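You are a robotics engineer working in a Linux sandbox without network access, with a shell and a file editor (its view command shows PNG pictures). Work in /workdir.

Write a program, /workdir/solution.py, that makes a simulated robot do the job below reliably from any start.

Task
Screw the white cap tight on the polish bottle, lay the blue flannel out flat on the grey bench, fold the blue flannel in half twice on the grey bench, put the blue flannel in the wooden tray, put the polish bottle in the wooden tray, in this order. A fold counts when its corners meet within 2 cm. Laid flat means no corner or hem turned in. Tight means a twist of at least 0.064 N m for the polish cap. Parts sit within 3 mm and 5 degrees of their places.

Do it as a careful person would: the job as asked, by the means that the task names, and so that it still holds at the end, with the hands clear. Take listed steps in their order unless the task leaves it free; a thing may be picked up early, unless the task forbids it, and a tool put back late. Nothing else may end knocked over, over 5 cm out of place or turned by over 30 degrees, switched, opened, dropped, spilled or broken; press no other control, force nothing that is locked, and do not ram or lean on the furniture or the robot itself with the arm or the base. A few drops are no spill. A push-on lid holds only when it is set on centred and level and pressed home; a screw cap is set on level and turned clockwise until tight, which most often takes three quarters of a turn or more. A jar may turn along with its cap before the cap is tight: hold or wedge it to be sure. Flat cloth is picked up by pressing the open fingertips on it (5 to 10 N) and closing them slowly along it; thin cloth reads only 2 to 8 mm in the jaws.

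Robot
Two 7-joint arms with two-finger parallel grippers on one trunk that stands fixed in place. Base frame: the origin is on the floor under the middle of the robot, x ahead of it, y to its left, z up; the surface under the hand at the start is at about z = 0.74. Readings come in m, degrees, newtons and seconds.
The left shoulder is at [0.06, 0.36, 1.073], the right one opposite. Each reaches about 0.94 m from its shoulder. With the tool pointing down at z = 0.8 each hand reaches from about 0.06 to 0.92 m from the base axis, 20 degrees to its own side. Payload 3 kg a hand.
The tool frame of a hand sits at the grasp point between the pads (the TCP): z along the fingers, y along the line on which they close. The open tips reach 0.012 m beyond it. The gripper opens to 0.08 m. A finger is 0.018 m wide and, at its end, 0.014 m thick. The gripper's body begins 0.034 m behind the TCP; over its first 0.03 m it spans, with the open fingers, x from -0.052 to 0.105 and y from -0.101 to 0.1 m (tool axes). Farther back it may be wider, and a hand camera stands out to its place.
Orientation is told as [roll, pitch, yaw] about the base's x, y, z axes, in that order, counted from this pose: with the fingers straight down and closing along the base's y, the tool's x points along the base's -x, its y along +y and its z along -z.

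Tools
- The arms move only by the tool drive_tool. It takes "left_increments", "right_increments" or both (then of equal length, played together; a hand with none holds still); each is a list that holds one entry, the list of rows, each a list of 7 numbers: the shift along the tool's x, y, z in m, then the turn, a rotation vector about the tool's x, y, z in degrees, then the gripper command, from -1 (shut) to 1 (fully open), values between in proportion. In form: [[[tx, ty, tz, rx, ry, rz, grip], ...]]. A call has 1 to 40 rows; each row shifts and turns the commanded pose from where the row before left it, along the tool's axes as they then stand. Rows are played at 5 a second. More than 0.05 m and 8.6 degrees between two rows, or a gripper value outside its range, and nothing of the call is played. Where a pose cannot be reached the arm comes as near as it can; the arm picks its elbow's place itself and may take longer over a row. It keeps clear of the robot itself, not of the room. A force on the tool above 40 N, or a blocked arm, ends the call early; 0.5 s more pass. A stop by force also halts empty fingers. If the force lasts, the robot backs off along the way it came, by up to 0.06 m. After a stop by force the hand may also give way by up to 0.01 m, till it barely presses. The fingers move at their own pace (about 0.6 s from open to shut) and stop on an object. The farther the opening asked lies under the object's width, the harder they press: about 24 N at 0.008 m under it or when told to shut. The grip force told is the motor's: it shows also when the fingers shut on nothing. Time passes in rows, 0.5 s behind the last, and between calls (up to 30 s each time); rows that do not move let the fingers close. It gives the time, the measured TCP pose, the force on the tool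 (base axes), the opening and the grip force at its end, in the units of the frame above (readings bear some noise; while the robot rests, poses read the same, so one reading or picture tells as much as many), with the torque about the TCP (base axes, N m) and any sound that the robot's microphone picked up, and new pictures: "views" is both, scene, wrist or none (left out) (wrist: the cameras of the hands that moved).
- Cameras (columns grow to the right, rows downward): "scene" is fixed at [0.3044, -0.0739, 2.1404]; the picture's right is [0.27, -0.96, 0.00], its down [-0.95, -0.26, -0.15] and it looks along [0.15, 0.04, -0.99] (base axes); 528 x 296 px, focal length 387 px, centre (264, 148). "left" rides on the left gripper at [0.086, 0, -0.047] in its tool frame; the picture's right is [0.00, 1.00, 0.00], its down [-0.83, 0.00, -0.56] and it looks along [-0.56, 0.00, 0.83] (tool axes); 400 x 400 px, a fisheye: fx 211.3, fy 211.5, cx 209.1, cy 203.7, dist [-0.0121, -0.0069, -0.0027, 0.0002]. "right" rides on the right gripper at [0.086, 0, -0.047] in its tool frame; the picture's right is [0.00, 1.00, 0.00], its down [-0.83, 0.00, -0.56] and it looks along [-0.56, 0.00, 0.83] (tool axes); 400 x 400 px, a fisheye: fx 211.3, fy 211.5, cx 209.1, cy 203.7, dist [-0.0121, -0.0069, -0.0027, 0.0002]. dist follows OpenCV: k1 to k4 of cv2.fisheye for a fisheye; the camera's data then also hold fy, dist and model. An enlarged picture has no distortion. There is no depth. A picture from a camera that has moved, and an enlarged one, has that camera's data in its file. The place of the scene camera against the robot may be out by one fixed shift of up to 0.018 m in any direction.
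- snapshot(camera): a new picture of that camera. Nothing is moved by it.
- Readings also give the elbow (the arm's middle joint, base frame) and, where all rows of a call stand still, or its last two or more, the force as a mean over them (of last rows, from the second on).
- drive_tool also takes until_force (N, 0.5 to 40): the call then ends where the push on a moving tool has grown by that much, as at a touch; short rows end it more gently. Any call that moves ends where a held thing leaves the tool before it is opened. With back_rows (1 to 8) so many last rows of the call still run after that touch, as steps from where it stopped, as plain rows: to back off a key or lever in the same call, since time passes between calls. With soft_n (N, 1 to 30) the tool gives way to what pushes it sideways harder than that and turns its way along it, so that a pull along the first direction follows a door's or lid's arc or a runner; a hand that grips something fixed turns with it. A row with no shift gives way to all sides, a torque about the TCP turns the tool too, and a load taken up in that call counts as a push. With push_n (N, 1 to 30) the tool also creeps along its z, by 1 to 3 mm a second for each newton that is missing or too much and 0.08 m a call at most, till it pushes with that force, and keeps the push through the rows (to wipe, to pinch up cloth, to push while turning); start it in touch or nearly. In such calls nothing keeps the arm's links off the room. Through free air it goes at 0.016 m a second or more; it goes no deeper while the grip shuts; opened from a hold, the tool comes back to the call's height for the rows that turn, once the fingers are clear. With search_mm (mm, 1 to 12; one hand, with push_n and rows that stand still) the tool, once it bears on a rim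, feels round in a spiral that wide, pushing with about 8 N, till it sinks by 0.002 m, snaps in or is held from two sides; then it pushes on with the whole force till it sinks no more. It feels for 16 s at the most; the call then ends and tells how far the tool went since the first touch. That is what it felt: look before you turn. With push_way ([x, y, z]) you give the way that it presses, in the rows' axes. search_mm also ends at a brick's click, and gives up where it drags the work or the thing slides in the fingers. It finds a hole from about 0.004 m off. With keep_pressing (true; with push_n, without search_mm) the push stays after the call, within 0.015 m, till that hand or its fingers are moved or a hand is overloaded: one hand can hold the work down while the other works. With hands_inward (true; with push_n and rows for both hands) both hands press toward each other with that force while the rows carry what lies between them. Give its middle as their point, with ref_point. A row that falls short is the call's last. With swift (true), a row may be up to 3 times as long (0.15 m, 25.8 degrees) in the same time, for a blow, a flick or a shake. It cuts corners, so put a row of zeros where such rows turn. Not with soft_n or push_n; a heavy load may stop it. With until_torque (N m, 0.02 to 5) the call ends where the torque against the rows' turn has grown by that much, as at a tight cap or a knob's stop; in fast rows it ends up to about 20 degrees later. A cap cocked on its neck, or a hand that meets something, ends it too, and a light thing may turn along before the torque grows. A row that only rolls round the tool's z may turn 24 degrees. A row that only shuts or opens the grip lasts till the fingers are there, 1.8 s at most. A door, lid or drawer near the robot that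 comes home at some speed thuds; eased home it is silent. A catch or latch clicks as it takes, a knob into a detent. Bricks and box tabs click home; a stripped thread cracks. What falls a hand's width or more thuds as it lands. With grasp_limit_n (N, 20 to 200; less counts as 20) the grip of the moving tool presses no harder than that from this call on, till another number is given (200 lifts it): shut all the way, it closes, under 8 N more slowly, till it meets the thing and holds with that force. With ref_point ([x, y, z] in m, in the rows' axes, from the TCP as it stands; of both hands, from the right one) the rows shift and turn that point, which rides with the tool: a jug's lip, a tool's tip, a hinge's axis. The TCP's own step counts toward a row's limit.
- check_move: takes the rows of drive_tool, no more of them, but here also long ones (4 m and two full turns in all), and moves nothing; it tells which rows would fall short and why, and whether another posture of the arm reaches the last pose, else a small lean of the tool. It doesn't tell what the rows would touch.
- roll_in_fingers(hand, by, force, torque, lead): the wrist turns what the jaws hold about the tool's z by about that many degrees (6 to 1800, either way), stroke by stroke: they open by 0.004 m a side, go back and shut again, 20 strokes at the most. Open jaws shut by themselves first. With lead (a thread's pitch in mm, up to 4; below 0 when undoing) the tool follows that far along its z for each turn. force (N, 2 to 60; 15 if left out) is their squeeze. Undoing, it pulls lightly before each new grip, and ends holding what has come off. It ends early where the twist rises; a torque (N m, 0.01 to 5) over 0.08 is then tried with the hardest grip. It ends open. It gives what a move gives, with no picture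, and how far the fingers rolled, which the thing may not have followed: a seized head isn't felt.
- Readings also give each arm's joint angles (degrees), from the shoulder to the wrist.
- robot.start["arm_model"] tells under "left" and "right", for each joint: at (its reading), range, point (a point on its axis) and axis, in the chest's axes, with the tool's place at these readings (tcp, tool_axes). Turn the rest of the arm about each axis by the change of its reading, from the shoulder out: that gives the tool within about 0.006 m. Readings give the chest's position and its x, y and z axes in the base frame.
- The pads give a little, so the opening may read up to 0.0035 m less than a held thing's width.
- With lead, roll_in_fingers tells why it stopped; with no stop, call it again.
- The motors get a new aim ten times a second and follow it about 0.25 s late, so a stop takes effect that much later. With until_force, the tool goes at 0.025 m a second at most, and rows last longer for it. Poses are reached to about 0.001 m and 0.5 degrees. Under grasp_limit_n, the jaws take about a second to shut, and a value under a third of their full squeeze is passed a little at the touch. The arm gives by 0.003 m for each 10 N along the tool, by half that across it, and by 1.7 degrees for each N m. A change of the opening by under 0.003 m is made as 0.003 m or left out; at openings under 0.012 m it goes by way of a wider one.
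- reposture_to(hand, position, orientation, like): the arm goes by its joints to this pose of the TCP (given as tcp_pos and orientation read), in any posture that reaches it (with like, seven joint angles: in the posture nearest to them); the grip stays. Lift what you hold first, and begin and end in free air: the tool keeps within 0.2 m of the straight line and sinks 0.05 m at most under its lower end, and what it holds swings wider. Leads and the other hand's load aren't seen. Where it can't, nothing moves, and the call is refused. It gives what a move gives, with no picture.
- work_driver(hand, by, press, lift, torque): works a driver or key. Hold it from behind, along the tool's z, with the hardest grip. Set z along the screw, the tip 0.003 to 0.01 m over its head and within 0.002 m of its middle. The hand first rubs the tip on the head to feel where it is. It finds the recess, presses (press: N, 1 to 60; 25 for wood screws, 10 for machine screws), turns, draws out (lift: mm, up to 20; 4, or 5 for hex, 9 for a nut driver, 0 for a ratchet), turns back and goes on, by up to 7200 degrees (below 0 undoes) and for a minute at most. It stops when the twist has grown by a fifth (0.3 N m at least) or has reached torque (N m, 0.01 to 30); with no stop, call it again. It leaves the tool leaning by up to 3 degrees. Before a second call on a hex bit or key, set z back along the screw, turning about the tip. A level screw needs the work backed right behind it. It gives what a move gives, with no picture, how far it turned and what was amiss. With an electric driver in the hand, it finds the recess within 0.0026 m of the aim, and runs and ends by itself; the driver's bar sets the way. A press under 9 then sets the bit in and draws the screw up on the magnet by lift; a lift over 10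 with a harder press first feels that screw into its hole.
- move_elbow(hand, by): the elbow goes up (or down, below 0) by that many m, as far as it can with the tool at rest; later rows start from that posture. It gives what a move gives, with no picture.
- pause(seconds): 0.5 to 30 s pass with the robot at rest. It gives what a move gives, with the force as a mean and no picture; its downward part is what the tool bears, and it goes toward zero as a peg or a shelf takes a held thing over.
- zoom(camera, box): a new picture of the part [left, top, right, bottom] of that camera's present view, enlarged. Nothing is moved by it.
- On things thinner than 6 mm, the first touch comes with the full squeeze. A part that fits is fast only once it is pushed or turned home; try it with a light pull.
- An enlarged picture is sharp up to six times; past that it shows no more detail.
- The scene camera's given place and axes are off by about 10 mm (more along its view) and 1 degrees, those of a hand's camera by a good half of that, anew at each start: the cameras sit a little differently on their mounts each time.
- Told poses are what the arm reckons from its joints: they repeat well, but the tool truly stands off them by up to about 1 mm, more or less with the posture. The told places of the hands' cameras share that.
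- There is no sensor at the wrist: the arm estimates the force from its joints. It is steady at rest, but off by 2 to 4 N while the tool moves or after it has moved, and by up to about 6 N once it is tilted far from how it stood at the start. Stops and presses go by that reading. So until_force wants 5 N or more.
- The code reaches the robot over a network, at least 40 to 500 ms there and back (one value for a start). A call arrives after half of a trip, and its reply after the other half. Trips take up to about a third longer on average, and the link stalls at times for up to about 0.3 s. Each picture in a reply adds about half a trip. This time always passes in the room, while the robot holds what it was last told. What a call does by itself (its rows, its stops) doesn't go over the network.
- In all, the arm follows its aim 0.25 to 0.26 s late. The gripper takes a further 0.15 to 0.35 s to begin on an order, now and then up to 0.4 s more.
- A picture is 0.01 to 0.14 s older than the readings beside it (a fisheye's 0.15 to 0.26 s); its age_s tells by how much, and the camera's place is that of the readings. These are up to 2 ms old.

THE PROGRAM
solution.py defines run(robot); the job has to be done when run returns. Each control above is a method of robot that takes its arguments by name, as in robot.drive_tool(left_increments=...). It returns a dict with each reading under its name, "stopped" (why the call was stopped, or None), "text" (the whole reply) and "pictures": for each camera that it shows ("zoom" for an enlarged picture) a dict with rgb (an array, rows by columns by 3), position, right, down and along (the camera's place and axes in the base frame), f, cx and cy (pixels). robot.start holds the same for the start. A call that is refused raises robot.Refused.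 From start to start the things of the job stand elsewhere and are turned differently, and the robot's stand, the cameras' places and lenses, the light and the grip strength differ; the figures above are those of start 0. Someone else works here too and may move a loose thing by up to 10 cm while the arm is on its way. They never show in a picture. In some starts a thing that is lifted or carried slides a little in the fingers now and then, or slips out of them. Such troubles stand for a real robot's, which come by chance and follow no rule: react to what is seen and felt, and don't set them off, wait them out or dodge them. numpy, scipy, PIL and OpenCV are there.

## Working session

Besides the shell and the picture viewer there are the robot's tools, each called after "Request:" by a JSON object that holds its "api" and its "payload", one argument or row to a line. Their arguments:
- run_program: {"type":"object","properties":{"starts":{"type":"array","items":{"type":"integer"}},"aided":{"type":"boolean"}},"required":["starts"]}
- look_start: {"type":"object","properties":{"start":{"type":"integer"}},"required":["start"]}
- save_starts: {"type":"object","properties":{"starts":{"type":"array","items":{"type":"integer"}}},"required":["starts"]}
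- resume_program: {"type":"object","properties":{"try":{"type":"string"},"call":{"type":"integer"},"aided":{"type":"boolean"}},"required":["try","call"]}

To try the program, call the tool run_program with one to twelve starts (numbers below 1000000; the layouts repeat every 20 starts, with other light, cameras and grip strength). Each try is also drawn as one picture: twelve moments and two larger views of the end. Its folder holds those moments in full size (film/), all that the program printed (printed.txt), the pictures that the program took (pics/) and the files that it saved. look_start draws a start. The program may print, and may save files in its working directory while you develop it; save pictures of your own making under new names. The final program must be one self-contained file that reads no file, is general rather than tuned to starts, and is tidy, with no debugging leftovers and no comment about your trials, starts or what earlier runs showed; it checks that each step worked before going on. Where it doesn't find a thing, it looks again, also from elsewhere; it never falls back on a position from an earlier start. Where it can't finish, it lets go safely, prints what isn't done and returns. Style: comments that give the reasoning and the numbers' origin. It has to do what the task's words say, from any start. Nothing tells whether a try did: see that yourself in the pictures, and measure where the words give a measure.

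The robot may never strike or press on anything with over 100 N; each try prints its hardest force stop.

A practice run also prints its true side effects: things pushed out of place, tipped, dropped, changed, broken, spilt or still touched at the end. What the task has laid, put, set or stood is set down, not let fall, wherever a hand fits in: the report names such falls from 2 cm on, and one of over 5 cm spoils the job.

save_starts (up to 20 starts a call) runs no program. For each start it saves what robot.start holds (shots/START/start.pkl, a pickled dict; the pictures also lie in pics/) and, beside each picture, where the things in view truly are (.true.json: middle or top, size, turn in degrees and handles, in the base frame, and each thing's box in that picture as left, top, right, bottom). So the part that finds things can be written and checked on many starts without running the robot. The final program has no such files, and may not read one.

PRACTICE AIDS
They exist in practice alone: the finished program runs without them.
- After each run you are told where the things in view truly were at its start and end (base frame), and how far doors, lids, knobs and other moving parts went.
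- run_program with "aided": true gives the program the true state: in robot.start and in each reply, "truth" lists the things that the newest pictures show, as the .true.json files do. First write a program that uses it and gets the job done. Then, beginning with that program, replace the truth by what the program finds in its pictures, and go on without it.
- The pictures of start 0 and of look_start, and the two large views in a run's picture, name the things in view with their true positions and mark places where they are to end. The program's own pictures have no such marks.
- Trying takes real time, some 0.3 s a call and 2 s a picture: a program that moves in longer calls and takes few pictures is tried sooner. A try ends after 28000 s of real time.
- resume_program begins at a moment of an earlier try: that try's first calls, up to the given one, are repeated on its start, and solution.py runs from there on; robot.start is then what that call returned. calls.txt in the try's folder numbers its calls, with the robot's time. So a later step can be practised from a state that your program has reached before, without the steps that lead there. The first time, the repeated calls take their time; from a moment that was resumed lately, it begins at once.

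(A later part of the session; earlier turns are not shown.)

View /workdir/dev/m.png

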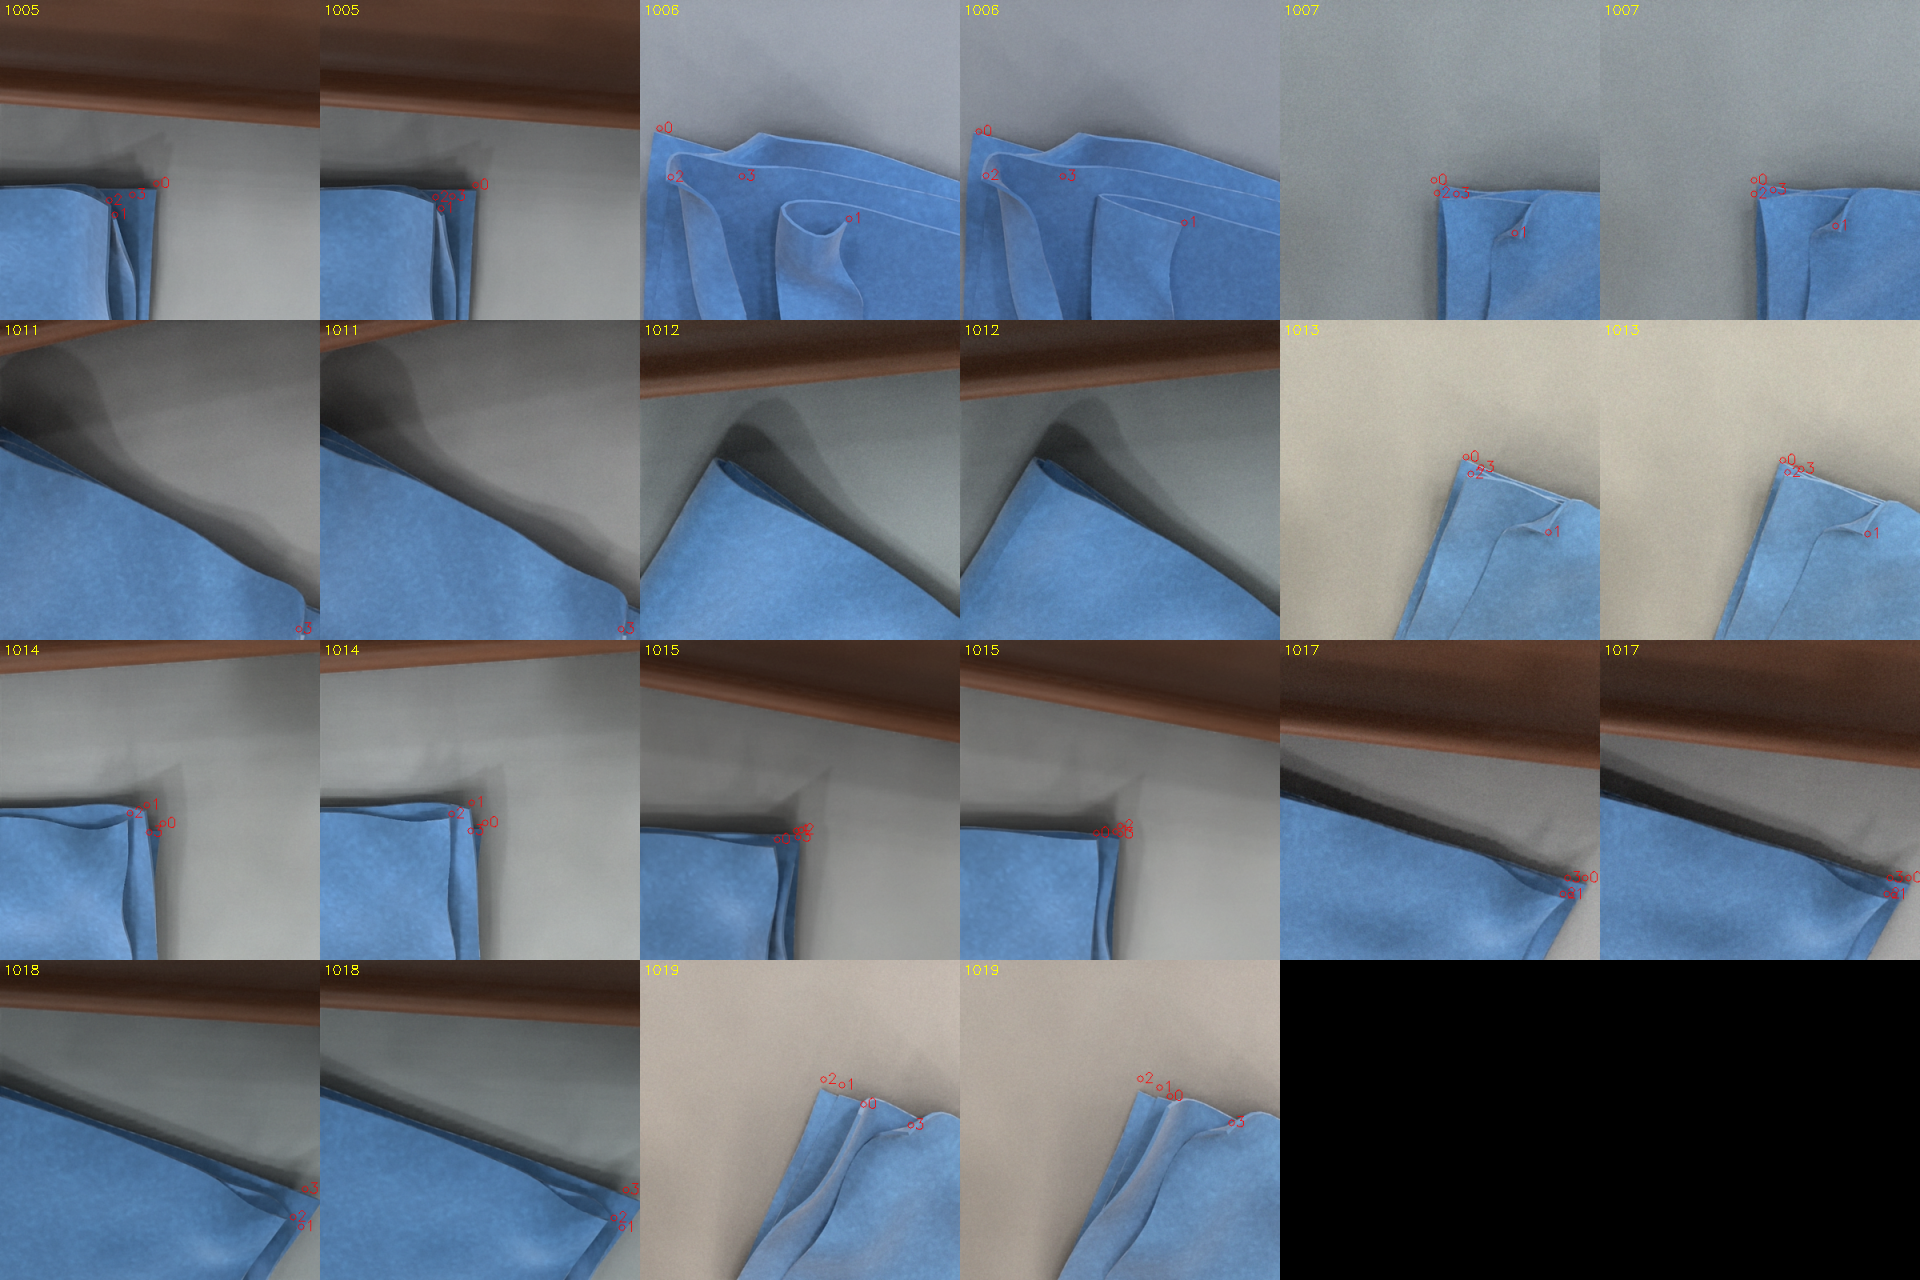

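```bash
cd /workdir && wc -l src/*.py && cat src/d_cloth.py
```

```text
  235 src/a_motion.py
  396 src/b_vision.py
  101 src/c_eyes.py
  621 src/d_cloth.py
  338 src/e_bottle.py
   29 src/f_job.py
 1720 total


# ---------------------------------------------------------------- the flannel

SHORT, LONG = 0.314, 0.392      # the flannel's sides
INSET = 0.029                   # from a corner's tip to the middle of a pinch: both fingertips lie on the cloth
SPAN = 0.034                    # opening for that pinch
HELD = 0.0015                   # two plies read 0.002 or more, empty jaws 0.001 or less


class Flannel:
    def __init__(self, arms, eyes, site):
        self.arms, self.eyes, self.site = arms, eyes, site
        self.middle, self.radius = np.array([site.front + 0.23, site.left - 0.2]), 0.2
        self.laid_by = []       # where the hands last let go of it after it had hung
        self.crease = 0.0       # the bearing of the first fold, as seen from the flannel's middle
        self.cramped = 0        # the least lean for the second fold's free hand

    def look(self, yaw=None, aside=0.0, hand=RIGHT):
        """The flannel's outline, seen from above."""
        for _ in range(4):
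            self.picture = picture = self.eyes.survey(hand, self.middle, self.radius, yaw, aside)
            white = self.eyes.white[hand]
            rough = flannel_outline(Plan([picture], self.middle, 0.4, grain=0.002), white)
            if rough is None:
                raise Failed("the flannel is not to be seen")
            middle, radius = cv2.minEnclosingCircle(rough.astype("f4"))
            whole = open_view(picture, on_bench(middle + (rough - middle) * 1.06)).all()
            self.middle, self.radius = np.array(middle), radius + 0.02
            if whole:
                break
        sharp = self.eyes.enlarged(hand, picture, self.middle, self.radius)
        self.plan = Plan([picture, sharp], self.middle, self.radius + 0.02)
        outline = flannel_outline(self.plan, white)
        keep('look', self.plan.rgb.astype('u1'), self.plan.origin, outline)  # DEV
        return outline

    def close_look(self, hand, xy, z=BENCH + 0.002):
        """The outline round a place in the hand's present picture."""
        plan = Plan([self.eyes.picture(hand)], xy, 0.1, z)
        outline = flannel_outline(plan, self.eyes.white[hand])
        keep('near', plan.rgb.astype('u1'), plan.origin, outline)  # DEV
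        if outline is None:
            raise Failed("the flannel is not where it was")
        return outline

    def corner_near(self, hand, tip, within=0.06):
        near = [c for c in holds_on(self.close_look(hand, tip), tip) if np.linalg.norm(c.tip - tip) < within]
        return min(near, key=lambda c: c.flaw + np.linalg.norm(c.tip - tip) / 0.015, default=None)

    def press(self, hand, q, lowest=BENCH + TIPS - 0.004):
        """Sets the fingertips down on what lies under pose q."""
        arms = self.arms
        start = max(q[2], lowest + 0.014)
        arms.must({hand: [moved(q, z=start + 0.02), moved(q, z=start)]})
        arms.go({hand: [moved(q, z=lowest)]}, step=0.002, until_force=5)

    def stroke(self, hand, by, opening, push):
        """Opens or shuts the jaws slowly while the tips press on the cloth and the hand moves `by`."""
        here, before = self.arms.pose[hand], self.arms.opening[hand]
        count = max(4, int(abs(opening - before) / 0.004))
        path = [(moved(here, by * k / count), before + (opening - before) * k / count) for k in range(count + 1)]
        return self.arms.go({hand: [None] + path}, push_n=push)

    def pinch(self, hand, corner, yaw):
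        """Pinches up the cloth at a corner. The hand moves inward by half the opening as it
        shuts, so that the rest of the cloth stays where it is. True if the jaws hold it."""
        arms = self.arms
        q = pose(corner.tip + INSET * corner.way, 0.76, yaw)
        arms.must({hand: [(moved(q, z=0.82), SPAN)]})
        self.press(hand, q)
        self.stroke(hand, corner.way * SPAN / 2, 0.0, 7)
        return arms.go({hand: [moved(arms.pose[hand], up=0.025)]}) and arms.width[hand] > HELD

    def way_over(self, hand, corner, twist, wound):
        yaw = within_wrist(hand, corner.tip, unwrapped(bearing(corner.way), wound) + twist, 18)
        above = pose(corner.tip + INSET * corner.way, HOVER, yaw)
        here = self.arms.pose[hand]
        return [(moved(here, z=max(here[2], HOVER)), SPAN), moved(above, z=max(HOVER, min(here[2], 0.95))), above]

    def take(self, hand, corner, twists, wound):
        """Tries to pinch a corner with each twist in turn, looking closely before each try. A twist
        is the hand's yaw less the bearing of the corner's bisector, which is counted from near
        `wound`. Cloth buckles more readily one way than the other. Returns the twist that took."""
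        for twist in twists:
            path = self.way_over(hand, corner, twist, wound)
            if not self.arms.can({hand: path}):
                continue
            self.arms.must({hand: path}, look=True)
            corner = self.corner_near(hand, corner.tip)
            if corner is None:
                return None
            print('take', hand, twist, _r(corner.tip), _r(corner.way), corner.flaw); cloth()  # DEV
            yaw = self.way_over(hand, corner, twist, wound)[-1][3]
            if self.pinch(hand, corner, yaw):
                return yaw - unwrapped(bearing(corner.way), wound)
        return None

    def unpinch(self, hand, twist):
        """Sets a pinch down and undoes it: the opening fingertips spread the cloth out again."""
        arms = self.arms
        way = heading(arms.pose[hand][3] - twist)
        # coming down inward turns the dangling tip outward, so that it isn't tucked under
        here = moved(arms.pose[hand], way * 0.02, z=BENCH + TIPS + 0.004)
        arms.must({hand: [here]}, step=0.005)
        arms.go({hand: [moved(here, z=BENCH + TIPS - 0.004)]}, step=0.002, until_force=5)
        self.stroke(hand, -way * (SPAN / 2 + 0.026), SPAN, 5)
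        arms.must({hand: [moved(arms.pose[hand], up=0.04)]})

    def check_held(self):
        if min(self.arms.width.values()) < HELD:
            raise Failed("the flannel is not in both hands")

    def let_go(self):
        """Lays whatever part of the flannel is still held down along its place, and opens."""
        arms, site = self.arms, self.site
        holding = [h for h in HANDS if arms.opening[h] < 0.002 and arms.width[h] > HELD]
        empty = [h for h in HANDS if h not in holding and arms.pose[h][2] < 0.95]
        if empty:
            arms.go({h: [(moved(arms.pose[h], (0, 0.02 * SIDE[h]), up=0.04), 0.04)] for h in empty})
        if len(holding) == 1:
            arms.park(OTHER[holding[0]])
        if any(arms.pose[h][2] > 0.87 for h in holding):
            middle = np.mean([arms.pose[h][:2] for h in holding], 0)
            by = np.array([site.front + 0.42, site.left - 0.17]) - middle
            by *= next((k for k in np.linspace(1, 0.1, 10) if all(
                reaching(h, moved(arms.pose[h], k * by, z=0.78, lean=(0, 0)), 20) is not None for h in holding)), 0)
            arms.go({h: [moved(arms.pose[h], 0.25 * by, z=min(arms.pose[h][2], 1.0)),
                         moved(arms.pose[h], by, z=0.79, lean=(0, 0))] for h in holding}, step=0.03)
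            self.middle, self.radius = middle + by / 2, 0.3
            self.laid_by = [arms.pose[h][:2] for h in holding]
        if holding:
            arms.go({h: [moved(arms.pose[h], z=min(arms.pose[h][2], 0.785))] for h in holding}, step=0.02)
            arms.go({h: [(None, 0.04)] * 3 + [moved(arms.pose[h], (0, 0.02 * SIDE[h]), z=CLEAR)] for h in holding})

    def push_aside(self):
        """Slides the heap away from the tray, to lay bare what its edge covers."""
        sheet = Sheet(self.look())
        self.slide(sheet, np.array([sheet.middle[0], max(sheet.middle[1] - 0.08, self.site.left - 0.32)]), 0)

    def choose_pair(self, outline, tried, brought):
        """Two places for the left and the right hand, with a hem between them that has the cloth
        on its near or right side. What hung lowest is a true corner, and the hem that hangs from
        a true corner leads to the next one, so that each round comes nearer to a good pair.
        `brought` is the last pair's places if the left one has just been brought into reach."""
        holds = holds_on(outline, SHOULDER[LEFT][:2])
        if area(outline) > 0.7 * SHORT * LONG and not brought:
            sheet = Sheet(outline)
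            return [min(holds, key=lambda c: np.linalg.norm(c.tip - sheet.corners[k])) for k in (0, 3)]

        def cost(pair):
            a, b = pair
            chord, askew = np.linalg.norm(a.tip - b.tip), wrap(bearing(b.tip - a.tip) + 90)
            hem = (a.index - b.index) % len(outline) * 0.001
            far = np.linalg.norm(a.tip - SHOULDER[LEFT][:2])
            if brought:
                place = np.linalg.norm(a.tip - brought[0]) / 0.01 + min(np.linalg.norm(b.tip - brought[1]) / 0.03, 3)
            elif self.laid_by:
                place = a.tip[0] / 0.05 + far / 0.15 + 10 * (a.tip[0] > self.laid_by[0][0] - 0.09)
            else:
                place = far / 0.06
            failed = sum(np.linalg.norm(c.tip - tip) < 0.02 for c in pair for tip in tried)
            # one free hem runs straight and is as long as a side
            return (1.5 * a.flaw + b.flaw + 8 * (1 - chord / hem) + max(0, 0.26 - hem, hem - 0.41) / 0.05 + place
                    + 2 * failed + max(0, askew - 90, -askew) / 40 + 100 * (not -60 < askew < 160)
                    + 1000 * max(0, 0.14 - chord))

        return min(((a, b) for a in holds for b in holds if a.index != b.index), key=cost)

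    def bring_near(self, corner, other):
        """The right hand drags a corner to where the left one reaches it, and no farther to the
        right than the other corner. Returns its new place."""
        arms, site = self.arms, self.site
        twist = self.take(RIGHT, corner, (90, 0, 90), bearing(outward(RIGHT, corner.tip)))
        if twist is None:
            raise Failed("a corner of the flannel cannot be pinched")
        here = arms.pose[RIGHT]
        goal = np.array([site.front + 0.09, site.left - 0.04])
        for xy in np.linspace(here[:2], goal, 20):
            if np.linalg.norm(xy - SHOULDER[LEFT][:2]) < 0.73 and xy[1] > other.tip[1] - 0.05:
                break
        arms.must({RIGHT: [moved(here, z=0.79), pose(xy, 0.79, here[3])]}, step=0.03)
        self.unpinch(RIGHT, twist)
        return xy - INSET * heading(here[3] - twist)

    def take_pair(self, a, b):
        """The left hand pinches corner a and the right one b. Returns their twists."""
        arms = self.arms
        askew = wrap(bearing(b.tip - a.tip) + 90)
        twist = self.take(RIGHT, b, (0, -90, 0), askew + 135)
        if twist is None:
            raise Failed("a corner of the flannel cannot be pinched")
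        # neighbouring corners buckle crosswise to each other
        twists = (-90, 0, -90) if twist > -45 else (0, -90, 0)
        here = arms.pose[RIGHT]
        xy, radius = here[:2], max(np.linalg.norm(here[:2] - a.tip), 0.24)
        # the right hand swings round corner a till its arm leaves room for the left one
        for shift in (0, 0.04, 0.04, 0.05, 0.06, 0.06, 0.06, 0.06, 0.06):
            aside = unit(unit(xy - a.tip) + [0, -1.5])
            xy = xy + shift * aside
            xy = a.tip + unit(xy - a.tip) * min(np.linalg.norm(xy - a.tip), radius + 0.02)
            arms.must({RIGHT: [pose(xy, 0.80, within_wrist(RIGHT, xy, here[3], 40), -30 * aside)]}, step=0.025)
            path = self.way_over(LEFT, a, twists[0], askew - 135)
            if arms.can({LEFT: path + [moved(path[-1], 0.03 * a.way + 0.015 * aside, z=0.76)]}):
                break
        twists = {RIGHT: twist, LEFT: self.take(LEFT, a, twists, askew - 135)}
        if twists[LEFT] is None:
            arms.park(LEFT)
            arms.must({RIGHT: [moved(here, z=0.79)]}, step=0.025)
            self.unpinch(RIGHT, twist)
            raise Failed("a corner of the flannel cannot be pinched")
        return twists

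    def hang_and_lay(self, twists):
        """Hangs the flannel out taut before the bench, and draws it on over the front edge, which
        combs it flat."""
        arms, site = self.arms, self.site
        # Up and round until the hands stand side by side, leaning apart so that the arms keep clear.
        start = dict(arms.pose)
        middle, gap = (start[LEFT] + start[RIGHT])[:2] / 2, (start[LEFT] - start[RIGHT])[:2]
        yaw = {h: -135 * SIDE[h] + twists[h] for h in HANDS}
        hang = np.array([max(site.front - 0.02, 0.25), site.left - SHORT / 2])
        paths = {h: [] for h in HANDS}
        for share, z, lean in [(0, 0.82, 15), (0.15, 0.95, 22), (0.55, 1.08, 22), (1, 1.13, 10)]:
            across = heading(bearing(gap) + min(1, 1.6 * share) * wrap(90 - bearing(gap)))
            apart = np.linalg.norm(gap) + share * max(0, 0.23 - np.linalg.norm(gap))
            for h in HANDS:
                paths[h].append(pose(middle + share * (hang - middle) + SIDE[h] * across * apart / 2, z,
                                     start[h][3] + share * (yaw[h] - start[h][3]),
                                     -SIDE[h] * unit(across + [0, 1.5]) * (lean if share or h == LEFT else 28)))
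        arms.must(paths, step=0.035)
        arms.go({RIGHT: [moved(arms.pose[RIGHT], (0, arms.pose[LEFT][1] - 0.37 - arms.pose[RIGHT][1]))]},
                step=0.004, until_force=6)
        self.check_held()
        apart = arms.pose[LEFT][1] - arms.pose[RIGHT][1] - 0.004
        depth = LONG if apart < 0.295 else SHORT
        print('apart', apart, arms.width)  # DEV
        y = {LEFT: site.left - 0.035, RIGHT: site.left - 0.035 - apart}
        end = site.front + 0.02 + depth - 0.035
        while reaching(LEFT, pose((end + 0.015, y[LEFT]), 0.755, 0), 17) is None:
            end -= 0.005
        x = hang[0]
        way = [(x, BENCH + depth - 0.03), (x, BENCH + depth - 0.14), (x + 0.08, BENCH + depth - 0.21),
               (end - 0.04, 0.788), (end, 0.777)]
        # close to the trunk the fingers point back, or the elbows would have to fold too far
        paths = {h: [pose((x, y[h]), z, yaw[h], (-np.clip((0.35 - x) * 220, 0, 22), 0)) for x, z in way]
                 for h in HANDS}
        lean = reaching(LEFT, pose((end + 0.015, y[LEFT]), 0.755, 0), 17)[4:]
        paths[LEFT][-2:] = [moved(q, lean=lean) for q in paths[LEFT][-2:]]
        arms.must(paths, step=0.03)
        self.middle, self.radius = np.array([end - depth / 2 + 0.03, (y[LEFT] + y[RIGHT]) / 2]), 0.27
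        self.laid_by = [arms.pose[h][:2] for h in HANDS]
        for hand in HANDS:
            self.unpinch(hand, twists[hand])

    def rub(self, hand, start, end):
        """Drags the top ply from one place to another under the shut fingertips."""
        arms = self.arms
        yaw = bearing(outward(hand, start))
< truncated lines 268-384 >
... between the tips can end such a call early, so it is taken up again."""
        arms = self.arms
        for _ in range(3):
            shares = np.linspace(1, 0, 2 + int(max(arms.width[h] for h in hands) / 0.005))
            if arms.go({h: [None] + [(None, k * arms.width[h]) for k in shares] + [None] * 2 for h in hands}, push_n=push):
                break

    def fold_once(self, sheet):
        """Pinches up the middle line at both hems, lifts it till the halves hang together, and
        draws them onto the bench over its front edge, which combs both plies taut."""
        arms, site = self.arms, self.site
        near_left, near_right, far_right, far_left = sheet.corners
        ends = {LEFT: near_left + unit(far_left - near_left) * LONG / 2,
                RIGHT: near_right + unit(far_right - near_right) * LONG / 2}
        left = unit(ends[LEFT] - ends[RIGHT])
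        grasp = {h: pose(ends[h] - SIDE[h] * left * 0.016, BENCH + TIPS, bearing(left) - 180 * (h == LEFT))
                 for h in HANDS}
        grasp[LEFT] = reaching(LEFT, grasp[LEFT], 21, -left)
        if grasp[LEFT] is None:
            raise Failed("the flannel lies out of the left hand's reach")
        arms.must({h: [(moved(grasp[h], z=0.95), 0.052), moved(grasp[h], z=0.80)] for h in HANDS}, turn=8.4)
        self.gather(grasp, 0.052)
        start = dict(arms.pose)
        apart = np.linalg.norm((start[LEFT] - start[RIGHT])[:2])
        y = {LEFT: site.left - 0.03, RIGHT: site.left - 0.03 - apart}
        top, hang, end = BENCH + LONG / 2 + 0.03, max(site.front - 0.025, 0.24), site.front + LONG / 2 + 0.01
        self.carry([{h: moved(start[h], z=0.775) for h in HANDS}], 0.025)
        self.carry([{h: moved(start[h], z=top) for h in HANDS}]
                   + [{h: pose((x, y[h]), z, -90 * SIDE[h]) for h in HANDS} for x, z in [
            (start[LEFT][0], top), ((start[LEFT][0] + hang) / 2, top), (hang, top), (hang, V['zhang']),
            (site.front + 0.02, V['zedge']), (site.front + 0.08, V['zdrag']), (end, V['zdrag'])]], 0.02)
        arms.must({h: [(None, 0.03)] * 3 + [moved(arms.pose[h], z=CLEAR)] for h in HANDS})
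        self.middle, self.radius = np.array([end - LONG / 4, y[LEFT] - apart / 2]), 0.21

    def slide(self, sheet, middle, turn):
        """Slides and turns the folded flannel under the open fingertips: the plies grip each
        other better than the bench, so they move as one."""
        arms, site = self.arms, self.site
        # the fingertips stand apart along the longer side, with the wrist in the middle of its range
        easiest = bearing(outward(RIGHT, sheet.middle)) + 45 - turn / 2
        yaw = easiest + wrap(2 * (bearing(sheet.ahead) + 90 * (sheet.length > sheet.width) - easiest)) / 2
        if not (yaw_fits(RIGHT, sheet.middle, yaw) and yaw_fits(RIGHT, middle, yaw + turn)):
            yaw = easiest
        q = pose(sheet.middle, 0.77, yaw)
        arms.park(LEFT)
        arms.must({RIGHT: [(moved(arms.pose[RIGHT], z=max(arms.pose[RIGHT][2], CLEAR)), 0.08), moved(q, z=CLEAR)]}, turn=8.4)
        self.press(RIGHT, q)
        here = arms.pose[RIGHT]
        # it turns where its corners stay clear of the tray and on the bench
        radius = np.hypot(sheet.length, sheet.width) / 2
        free = np.array([max(here[0], site.front + radius), min(here[1], site.left - radius)])
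        path = [pose(free, here[2], yaw), pose(free, here[2], yaw + turn)] if abs(turn) > 20 else []
        arms.go({RIGHT: [None] + path + [pose(middle, here[2], yaw + turn)]}, step=0.01, turn=5, push_n=4)
        self.middle, self.crease = arms.pose[RIGHT][:2], self.crease + arms.pose[RIGHT][3] - here[3]
        arms.must({RIGHT: [moved(arms.pose[RIGHT], z=CLEAR)]})

    def square_corner(self, hand, guess, a, b):
        """Where two edges meet in the hand's picture; a and b point inward along them."""
        outline = self.close_look(hand, guess, BENCH + 0.003)
        near = outline[np.linalg.norm(outline - guess, axis=1) < 0.09]
        if len(near) == 0:
            raise Failed("a corner of the flannel is not to be seen")
        inside = near[(near @ (a + b)).argmin()] + 0.03 * (a + b)
        return edge_along(outline, inside, -a) + edge_along(outline, inside, -b) - inside

    def fold_again(self, sheet):
        """Sweeps up the near end of both plies and lays it on the far end. `spine` is the hand
        on the side of the first fold; it leans aside, as the hands are only 0.14 m apart."""
        arms, spine, ahead, left = self.arms, self.spine, sheet.ahead, sheet.left
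        corners, targets = dict(zip(HANDS, sheet.corners[:2])), dict(zip(HANDS, sheet.corners[:1:-1]))
        span, over = V['span'], V['over']
        inset = {h: V['sinset'] if h == spine else V['inset'] for h in HANDS}

        def at(hand, xy, z, pitch=0):
            return pose(xy, z, bearing(left) - 180 * (hand == LEFT), -SIDE[hand] * lean[hand] * left + pitch * ahead)

        def over_corner(hand, z):
            return at(hand, corners[hand] + (over + span / 2) * ahead - SIDE[hand] * inset[hand] * left, z, V['tilt'])

        # the least lean at which the arms keep clear of each other with 0.006 m to spare
        for on_hems in range(self.cramped, 22, 3):
            lean = {spine: 21 if spine == RIGHT else 14, OTHER[spine]: on_hems}
            way = [(0, 0.05, 0.93), (0, -0.003, 0.84), (0, -0.003, 0.755), (0.1, -0.003, 0.85), (0.17, -0.003, 0.77)]
            if arms.can({h: [moved(over_corner(h, z), x * ahead + SIDE[h] * y * left) for x, y, z in way] for h in HANDS}):
                break
        self.cramped = min(21, on_hems + 6)     # should it have to be done again
        print('# lean', lean)  # DEV
        for hand in (RIGHT, LEFT):
            here, above = arms.pose[hand], over_corner(hand, 0.84)
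            arms.must({hand: [(moved(here, z=max(here[2], CLEAR)), span), moved(above, 0.05 * SIDE[hand] * left, z=0.9),
                              above]}, turn=8.4, look=True)
            corners[hand] = self.square_corner(hand, corners[hand], ahead, -SIDE[hand] * left)
        self.gather({h: over_corner(h, BENCH + TIPS) for h in HANDS}, span)
        print('# swept', _r(corners[RIGHT]), _r(corners[LEFT]), arms.width)  # DEV
        start, held = dict(arms.pose), span + over
        apart = (start[LEFT] - start[RIGHT])[:2] @ left
        # The far end is drawn nearer till the left hand can reach it.
        drawn = 0.0
        while drawn < 0.12 and reaching(LEFT, at(LEFT, targets[LEFT] - (drawn + span / 2 + 0.01) * ahead, 0.77), 12) is None:
            drawn += 0.005
        radius = SHORT / 2 - held

        def height(angle):
            return max(V['zrel'], BENCH + TIPS + 0.9 * radius * np.sin(angle))

        self.carry([{h: at(h, start[h][:2] + (radius * (1 - np.cos(a)) - back) * ahead, height(a)) for h in HANDS}
                    for back, a in zip([0] + [drawn] * 4, np.radians([0, 0, 30, 60, 90]))], 0.02)
        targets = {h: targets[h] - (drawn + span / 2) * ahead for h in HANDS}
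        free = OTHER[spine]
        for angles in ([70, 45], [25, 0]):
            targets = {h: self.square_corner(h, targets[h], -ahead, -SIDE[h] * left) for h in HANDS}
            left = unit(targets[LEFT] - targets[RIGHT])
            ahead = -leftward(left)
            print('# target', _r(targets[RIGHT]), _r(targets[LEFT]))  # DEV
            end = {free: targets[free] - SIDE[free] * (inset[free] + V['inward']) * left}
            end[spine] = end[free] + SIDE[spine] * apart * left
            self.carry([{h: at(h, end[h] - (held + V['short'] + radius * (1 - np.cos(a))) * ahead, height(a),
                               -V['pitch'] * np.cos(a)) for h in HANDS} for a in np.radians(angles)], 0.015)
        here = dict(arms.pose)
        arms.must({h: [(None, 0.08)] * 4 for h in HANDS}, look=True)
        cloth('opened')  # DEV
        if V['wipe']:
            arms.must({h: [moved(here[h], -0.01 * ahead, z=V['wipe']), moved(here[h], (0.04 + held + 0.015) * ahead, z=V['wipe'])]
                       for h in HANDS}, step=0.008, look=True)
            cloth('wiped')  # DEV
        arms.must({h: [moved(arms.pose[h], 0.02 * SIDE[h] * left, z=CLEAR)] for h in HANDS})
        # the top ply's corner, which was in the jaws, stands up till it is pressed down
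        q = at(free, targets[free] - 0.018 * (ahead + SIDE[free] * left), 0.78)
        arms.must({free: [(moved(q, z=0.86), 0.0)]}, look=True)
        keep('free', self.eyes.enlarged(free, self.eyes.picture(free), targets[free], 0.05), self.eyes.white[free], targets[free], ahead, SIDE[free] * left)  # DEV
        self.press(free, q)
        arms.must({free: [moved(q, z=0.86)]}, look=True)  # DEV
        keep('free', self.eyes.enlarged(free, self.eyes.picture(free), targets[free], 0.05), self.eyes.white[free], targets[free], ahead, SIDE[free] * left)  # DEV
        cloth('dabbed')  # DEV
        arms.must({free: [moved(q, z=CLEAR)]})
        self.middle, self.radius = (targets[LEFT] + targets[RIGHT]) / 2 - SHORT / 4 * ahead, 0.15

    def turn_for_second_fold(self, sheet):
        """Turns the strip so that the end where its lower ply stands out is the near one.
        Returns it with the hand on the side of its fold."""
        site = self.site
        middle = np.array([max(site.front + 0.015, 0.345) + SHORT / 2, site.left - 0.015 - LONG / 4])
        self.slide(sheet, middle, wrap(90 * SIDE[self.spine] - bearing(sheet.ahead)))

    def measures(self, sheet, *sides):
        """Whether the sheet is a clean rectangle with these sides."""
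        off = np.sort([sheet.length, sheet.width]) - np.sort(sides)
        return np.all((-0.016 < off) & (off < 0.014)) and sheet.gaps.max() < 0.02 and sheet.dent < 0.015

    def attempt(self, step, sheet, before, after):
        """Does a step, and again while it has left the flannel as it was. Returns the new Sheet."""
        for _ in range(3):
            try:
                step(sheet)
            except Failed as trouble:
                print('# trouble', trouble)  # DEV
                self.let_go()
            sheet = Sheet(self.look())
            cloth(step.__name__)  # DEV
            print('# sheet', _r([sheet.length, sheet.width, sheet.dent]), _r(sheet.gaps), _r(sheet.corners))  # DEV
            if self.measures(sheet, *after):
                return sheet
            if not self.measures(sheet, *before):
                break
        raise Failed("a fold of the flannel has not come out even")

    def fold(self, sheet):
        """Folds the flat flannel twice. Returns it as a Sheet."""
        self.measure(sheet)
        corners = sheet.corners
        self.spine = LEFT if (corners[0] + corners[3] - corners[1] - corners[2]) @ sheet.ahead > 0 else RIGHT
        print('# skew', unit(corners[0] + corners[3] - corners[1] - corners[2]) @ sheet.ahead)  # DEV
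        flat, once, twice = (LONG, SHORT), (LONG / 2, SHORT), (LONG / 2, SHORT / 2)
        sheet = self.attempt(self.fold_once, sheet, flat, once)
        sheet = self.attempt(self.turn_for_second_fold, sheet, once, once)
        return self.attempt(self.fold_again, sheet, once, twice)

    def spread_and_fold(self):
        """A fold that comes out uneven is undone by laying the flannel out anew."""
        for _ in range(3):
            sheet = self.spread()
            try:
                return self.fold(sheet)
            except Failed as trouble:
                print('# trouble', trouble)  # DEV
                self.let_go()
        raise Failed("the flannel's folds do not come out even")

    # ------------------------------------------------------------ into the tray

    def draw_in(self, sheet, along, span):
        """Scoops up the first fold, which faces the tray and wraps all four plies, and draws the
        flannel over the rim by it."""
        arms, tray = self.arms, self.site.tray
        left, held = sheet.left, span - 0.005
        edge = edge_along(sheet.outline, sheet.middle, left)
        # 0.011 m past the middle, so that the trailing corners do not stay on the rim
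        end = pose(tray.at(along, LONG / 4 - held + 0.011), 0.776, bearing(tray.along))
        above = pose(edge - (held - span / 2) * left, 0.82, bearing(sheet.ahead), -5 * left)
        hand = RIGHT if in_reach(RIGHT, moved(above, z=BENCH + TIPS)) and reaching(RIGHT, end, 8) is not None else LEFT
        arms.park(OTHER[hand])
        arms.must({hand: [(moved(arms.pose[hand], z=max(arms.pose[hand][2], 0.93)), span), moved(above, z=0.93), above]},
                  turn=8.4, look=True)
        seen = edge_along(self.close_look(hand, edge, BENCH + 0.005), sheet.middle, left)
        print('# transfer', hand, _r(seen - edge))  # DEV
        self.press(hand, moved(above, seen - edge, z=0.77 + 0.02 * (tray.outside(edge) < 0.01)))
        self.shut([hand], 8)
        arms.must({hand: [moved(arms.pose[hand], up=0.02, lean=(0, 0))]})
        cloth('scoop')  # DEV
        if arms.width[hand] < 0.006:        # four plies read over 0.007
            arms.must({hand: [moved(arms.pose[hand], up=-0.015)] + [(None, span)] * 3})
            raise Failed("not all plies are in the jaws")
        # the hand stays high till the trailing edge is over the rim
        arms.must({hand: [moved(arms.pose[hand], 0.02 * left, z=0.82), moved(end, -0.015 * tray.across, z=0.82),
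                          moved(end, -0.006 * tray.across, z=0.805), end]}, step=0.012)
        cloth('down')  # DEV
        arms.must({hand: [(None, 0.02)] * 3 + [moved(end, z=CLEAR)]}, step=0.015)
        self.middle = tray.at(along, 0)

    def into_tray(self, sheet):
        """Lays the folded flannel across the tray's near end. Returns its outline there."""
        site = self.site
        site.look_at_tray()
        along = SHORT / 4 + 0.025 - TRAY[0] / 2
        for span in (0.048, 0.054, 0.06, 0.06):
            tray = site.tray
            try:
                if tray.outside(sheet.outline).min() > 0:
                    beside = tray.at(along, -TRAY[1] / 2 - 0.05 - LONG / 4)
                    self.crease += wrap(4 * (bearing(sheet.ahead) - self.crease)) / 4
                    turn = wrap(bearing(tray.across) - self.crease)
                    if abs(turn) > 5 or np.linalg.norm(sheet.middle - beside) > 0.015:
                        self.slide(sheet, beside, turn)
                        sheet = Sheet(self.look())
                cloth('slid')  # DEV
                self.draw_in(sheet, along, span)
            except Failed as trouble:
                print('# trouble', trouble)  # DEV
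                self.let_go()
            site.look_at_tray()
            sheet = Sheet(self.look(hand=handier(self.middle)))
            cloth('tray')  # DEV
            print('# outside', site.tray.outside(sheet.outline).max(), _r([sheet.length, sheet.width, sheet.dent]), _r(sheet.gaps))  # DEV
            if site.tray.outside(sheet.outline).max() < 0:
                return sheet.outline
        raise Failed("the flannel does not lie in the tray")
```

```bash
cd /workdir && sed -n 262,390p src/d_cloth.py
```

```text
            raise Failed("a corner of the flannel is out of reach")
        q = pose(start, 0.768, yaw, max((r[4:] for r in leans), key=np.linalg.norm))
        arms.must({hand: [(moved(arms.pose[hand], z=max(arms.pose[hand][2], CLEAR)), 0.0), moved(q, z=CLEAR)]})
        self.press(hand, q)
        arms.go({hand: [None, moved(arms.pose[hand], end - start)]}, step=0.005, push_n=5)
        arms.must({hand: [moved(arms.pose[hand], z=HOVER)]}, look=True)

    def draw_out(self, sheet):
        """Pulls out a wrinkle by the corner that lies farthest short of its place."""
        sides = np.roll(sheet.corners, -1, 0) - sheet.corners
        missing = np.maximum([SHORT, LONG, SHORT, LONG] - np.linalg.norm(sides, axis=1), 0)
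        stretched = sides * (missing / np.linalg.norm(sides, axis=1))[:, None]
        out = np.array([unit(corner - sheet.middle) for corner in sheet.corners])
        pulls = np.roll(stretched, 1, 0) - stretched + sheet.gaps[:, None] * out
        k = np.argmax(np.linalg.norm(pulls, axis=1) * [0.5, 0.5, 1, 1])
        start = sheet.corners[k] - (0.016 + sheet.gaps[k]) * out[k]
        self.rub(RIGHT, start, start + 1.2 * pulls[k])

    def draw_on(self, outline, by):
        """Slides the flannel farther onto the bench under the fingertips, at its far hem."""
        arms = self.arms
        far = outline[outline[:, 0] > outline[:, 0].max() - 0.04]
        y = far[:, 1].mean()
        q = pose((outline[np.abs(outline[:, 1] - y) < 0.005, 0].max() - 0.022, y), 0.768, 0)
        end = reaching(RIGHT, moved(q, (by, 0), z=BENCH + TIPS), way=np.array([1.0, 0]))
        if end is None:
            raise Failed("the flannel's far hem is out of reach")
        arms.must({RIGHT: [(moved(q, z=CLEAR, lean=end[4:]), 0.08 * (np.ptp(far[:, 1]) > 0.15))]}, turn=8.4)
        self.press(RIGHT, moved(q, lean=end[4:]))
        arms.go({RIGHT: [None, moved(arms.pose[RIGHT], (by, 0))]}, step=0.008, push_n=7)
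        arms.must({RIGHT: [moved(arms.pose[RIGHT], z=HOVER)]})
        self.laid_by = [xy + [by, 0] for xy in self.laid_by]

    def spread(self, tries=18):
        """Lays the flannel flat with its long sides pointing away. Returns it as a Sheet."""
        front = self.site.front
        mended, tried, brought, drawn = 0, [], None, False
        for _ in range(tries):
            outline = self.look()
            cloth('look')  # DEV
            sheet = Sheet(outline)
            print('# sheet', _r([sheet.length, sheet.width, sheet.dent]), _r(sheet.gaps), _r(sheet.points, 0), _r(sheet.corners))  # DEV
            # a corner that has only slid inward keeps its point; one that is turned in is cut off straight
            tucked = np.any((sheet.gaps > 0.011) & (sheet.points > 148)) or sheet.gaps.max() > 0.03
            slack = np.array([LONG - sheet.length, SHORT - sheet.width])
            whole = not tucked and -0.012 < slack.min() and slack.max() < 0.035 and sheet.dent < 0.015
            overhangs = self.laid_by and not drawn and outline[:, 0].min() < front + 0.012
            short_of = front + 0.015 + LONG - sheet.corners[2:, 0].min() if abs(slack[1]) < 0.02 else 0.06
            try:
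                if overhangs and short_of > 0.008:
                    drawn = True
                    self.draw_on(outline, min(short_of + 0.005, 0.22))
                elif whole and slack.max() < 0.01 and sheet.dent < 0.01 and sheet.gaps.max() < (0.018 if mended else 0.014):
                    return sheet
                elif whole and mended < 2:
                    mended += 1
                    self.draw_out(sheet)
                else:
                    a, b = self.choose_pair(outline, tried, brought)
                    keep('pair', a.tip, b.tip)  # DEV
                    handy = in_reach(LEFT, pose(a.tip + (INSET + SPAN / 2) * a.way, 0.752, 0))
                    tried += [a.tip, b.tip]
                    if handy and (brought or a.tip[1] > b.tip[1] - 0.1):
                        mended, brought, drawn = 0, None, False
                        self.hang_and_lay(self.take_pair(a, b))
                        tried = []
                    else:
                        brought = self.bring_near(a, b), b.tip
                        tried = tried[:-2]
            except Failed as trouble:
                print('# trouble', trouble)  # DEV
                brought = None
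                self.let_go()
        raise Failed("the flannel is not laid flat")

    # ------------------------------------------------------------ folding

    def measure(self, sheet):
        """Two more looks, one from beside the last and one turned round, tell how the camera
        is tilted and turned on its mount, and so the corners' places to about a millimetre."""
        yaw = self.arms.pose[RIGHT][3]
        views = [(self.picture, sheet.corners)]
        to_body = np.sign(heading(yaw + 90) @ (SHOULDER[RIGHT][:2] + [0.45, 0] - sheet.middle))
        turned = yaw + 180 * np.sign(bearing(outward(RIGHT, sheet.middle)) + 45 - yaw)
        for yaw, aside in ((yaw, 0.17 * to_body), (turned, 0)):
            corners = Sheet(self.look(yaw, aside)).corners
            views.append((self.picture, corners))
        error, corners, misfit = fit_mount(self.eyes.pads[RIGHT], views)
        C = cloth('flat')[:, :2]; C = C[np.argsort([(bearing(p - C.mean(0)) - 90) % 360 for p in C])]  # DEV
        keep('views', self.eyes.pads[RIGHT], views)  # DEV
        print('# mount', _r(1000 * error, 1), round(misfit, 1), _r(1000 * (corners - C), 0))  # DEV
        self.eyes.error[RIGHT] = error
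        sheet.place(corners)

    def carry(self, stages, step):
        """Takes both hands through the stages, and checks that they still hold the flannel."""
        paths = {h: [reaching(h, stage[h]) for stage in stages] for h in HANDS}
        if any(q is None for path in paths.values() for q in path):
            raise Failed("the fold is out of reach")
        self.arms.must({h: [kept_over(q, 0.004 + (RIM if h == LEFT else BENCH)) for q in path]
                        for h, path in paths.items()}, step=step, turn=6, look=True)
        cloth('carry')  # DEV
        self.check_held()

    def gather(self, grasp, span):
        """Sets the hands' fingertips down, and shuts them slowly while they press on the cloth."""
        arms = self.arms
        arms.must({h: [(moved(grasp[h], up=0.04), span), moved(grasp[h], up=0.013)] for h in grasp})
        for hand in grasp:
            arms.go({hand: [moved(grasp[hand], up=-0.004)]}, step=0.002, until_force=5)
        self.shut(grasp, 7)
        cloth('swept')  # DEV

    def shut(self, hands, push):
        """Cloth that gives way between the tips can end such a call early, so it is taken up again."""
        arms = self.arms
        for _ in range(3):
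            shares = np.linspace(1, 0, 2 + int(max(arms.width[h] for h in hands) / 0.005))
            if arms.go({h: [None] + [(None, k * arms.width[h]) for k in shares] + [None] * 2 for h in hands}, push_n=push):
                break

    def fold_once(self, sheet):
        """Pinches up the middle line at both hems, lifts it till the halves hang together, and
        draws them onto the bench over its front edge, which combs both plies taut."""
        arms, site = self.arms, self.site
        near_left, near_right, far_right, far_left = sheet.corners
        ends = {LEFT: near_left + unit(far_left - near_left) * LONG / 2,
                RIGHT: near_right + unit(far_right - near_right) * LONG / 2}
        left = unit(ends[LEFT] - ends[RIGHT])
```

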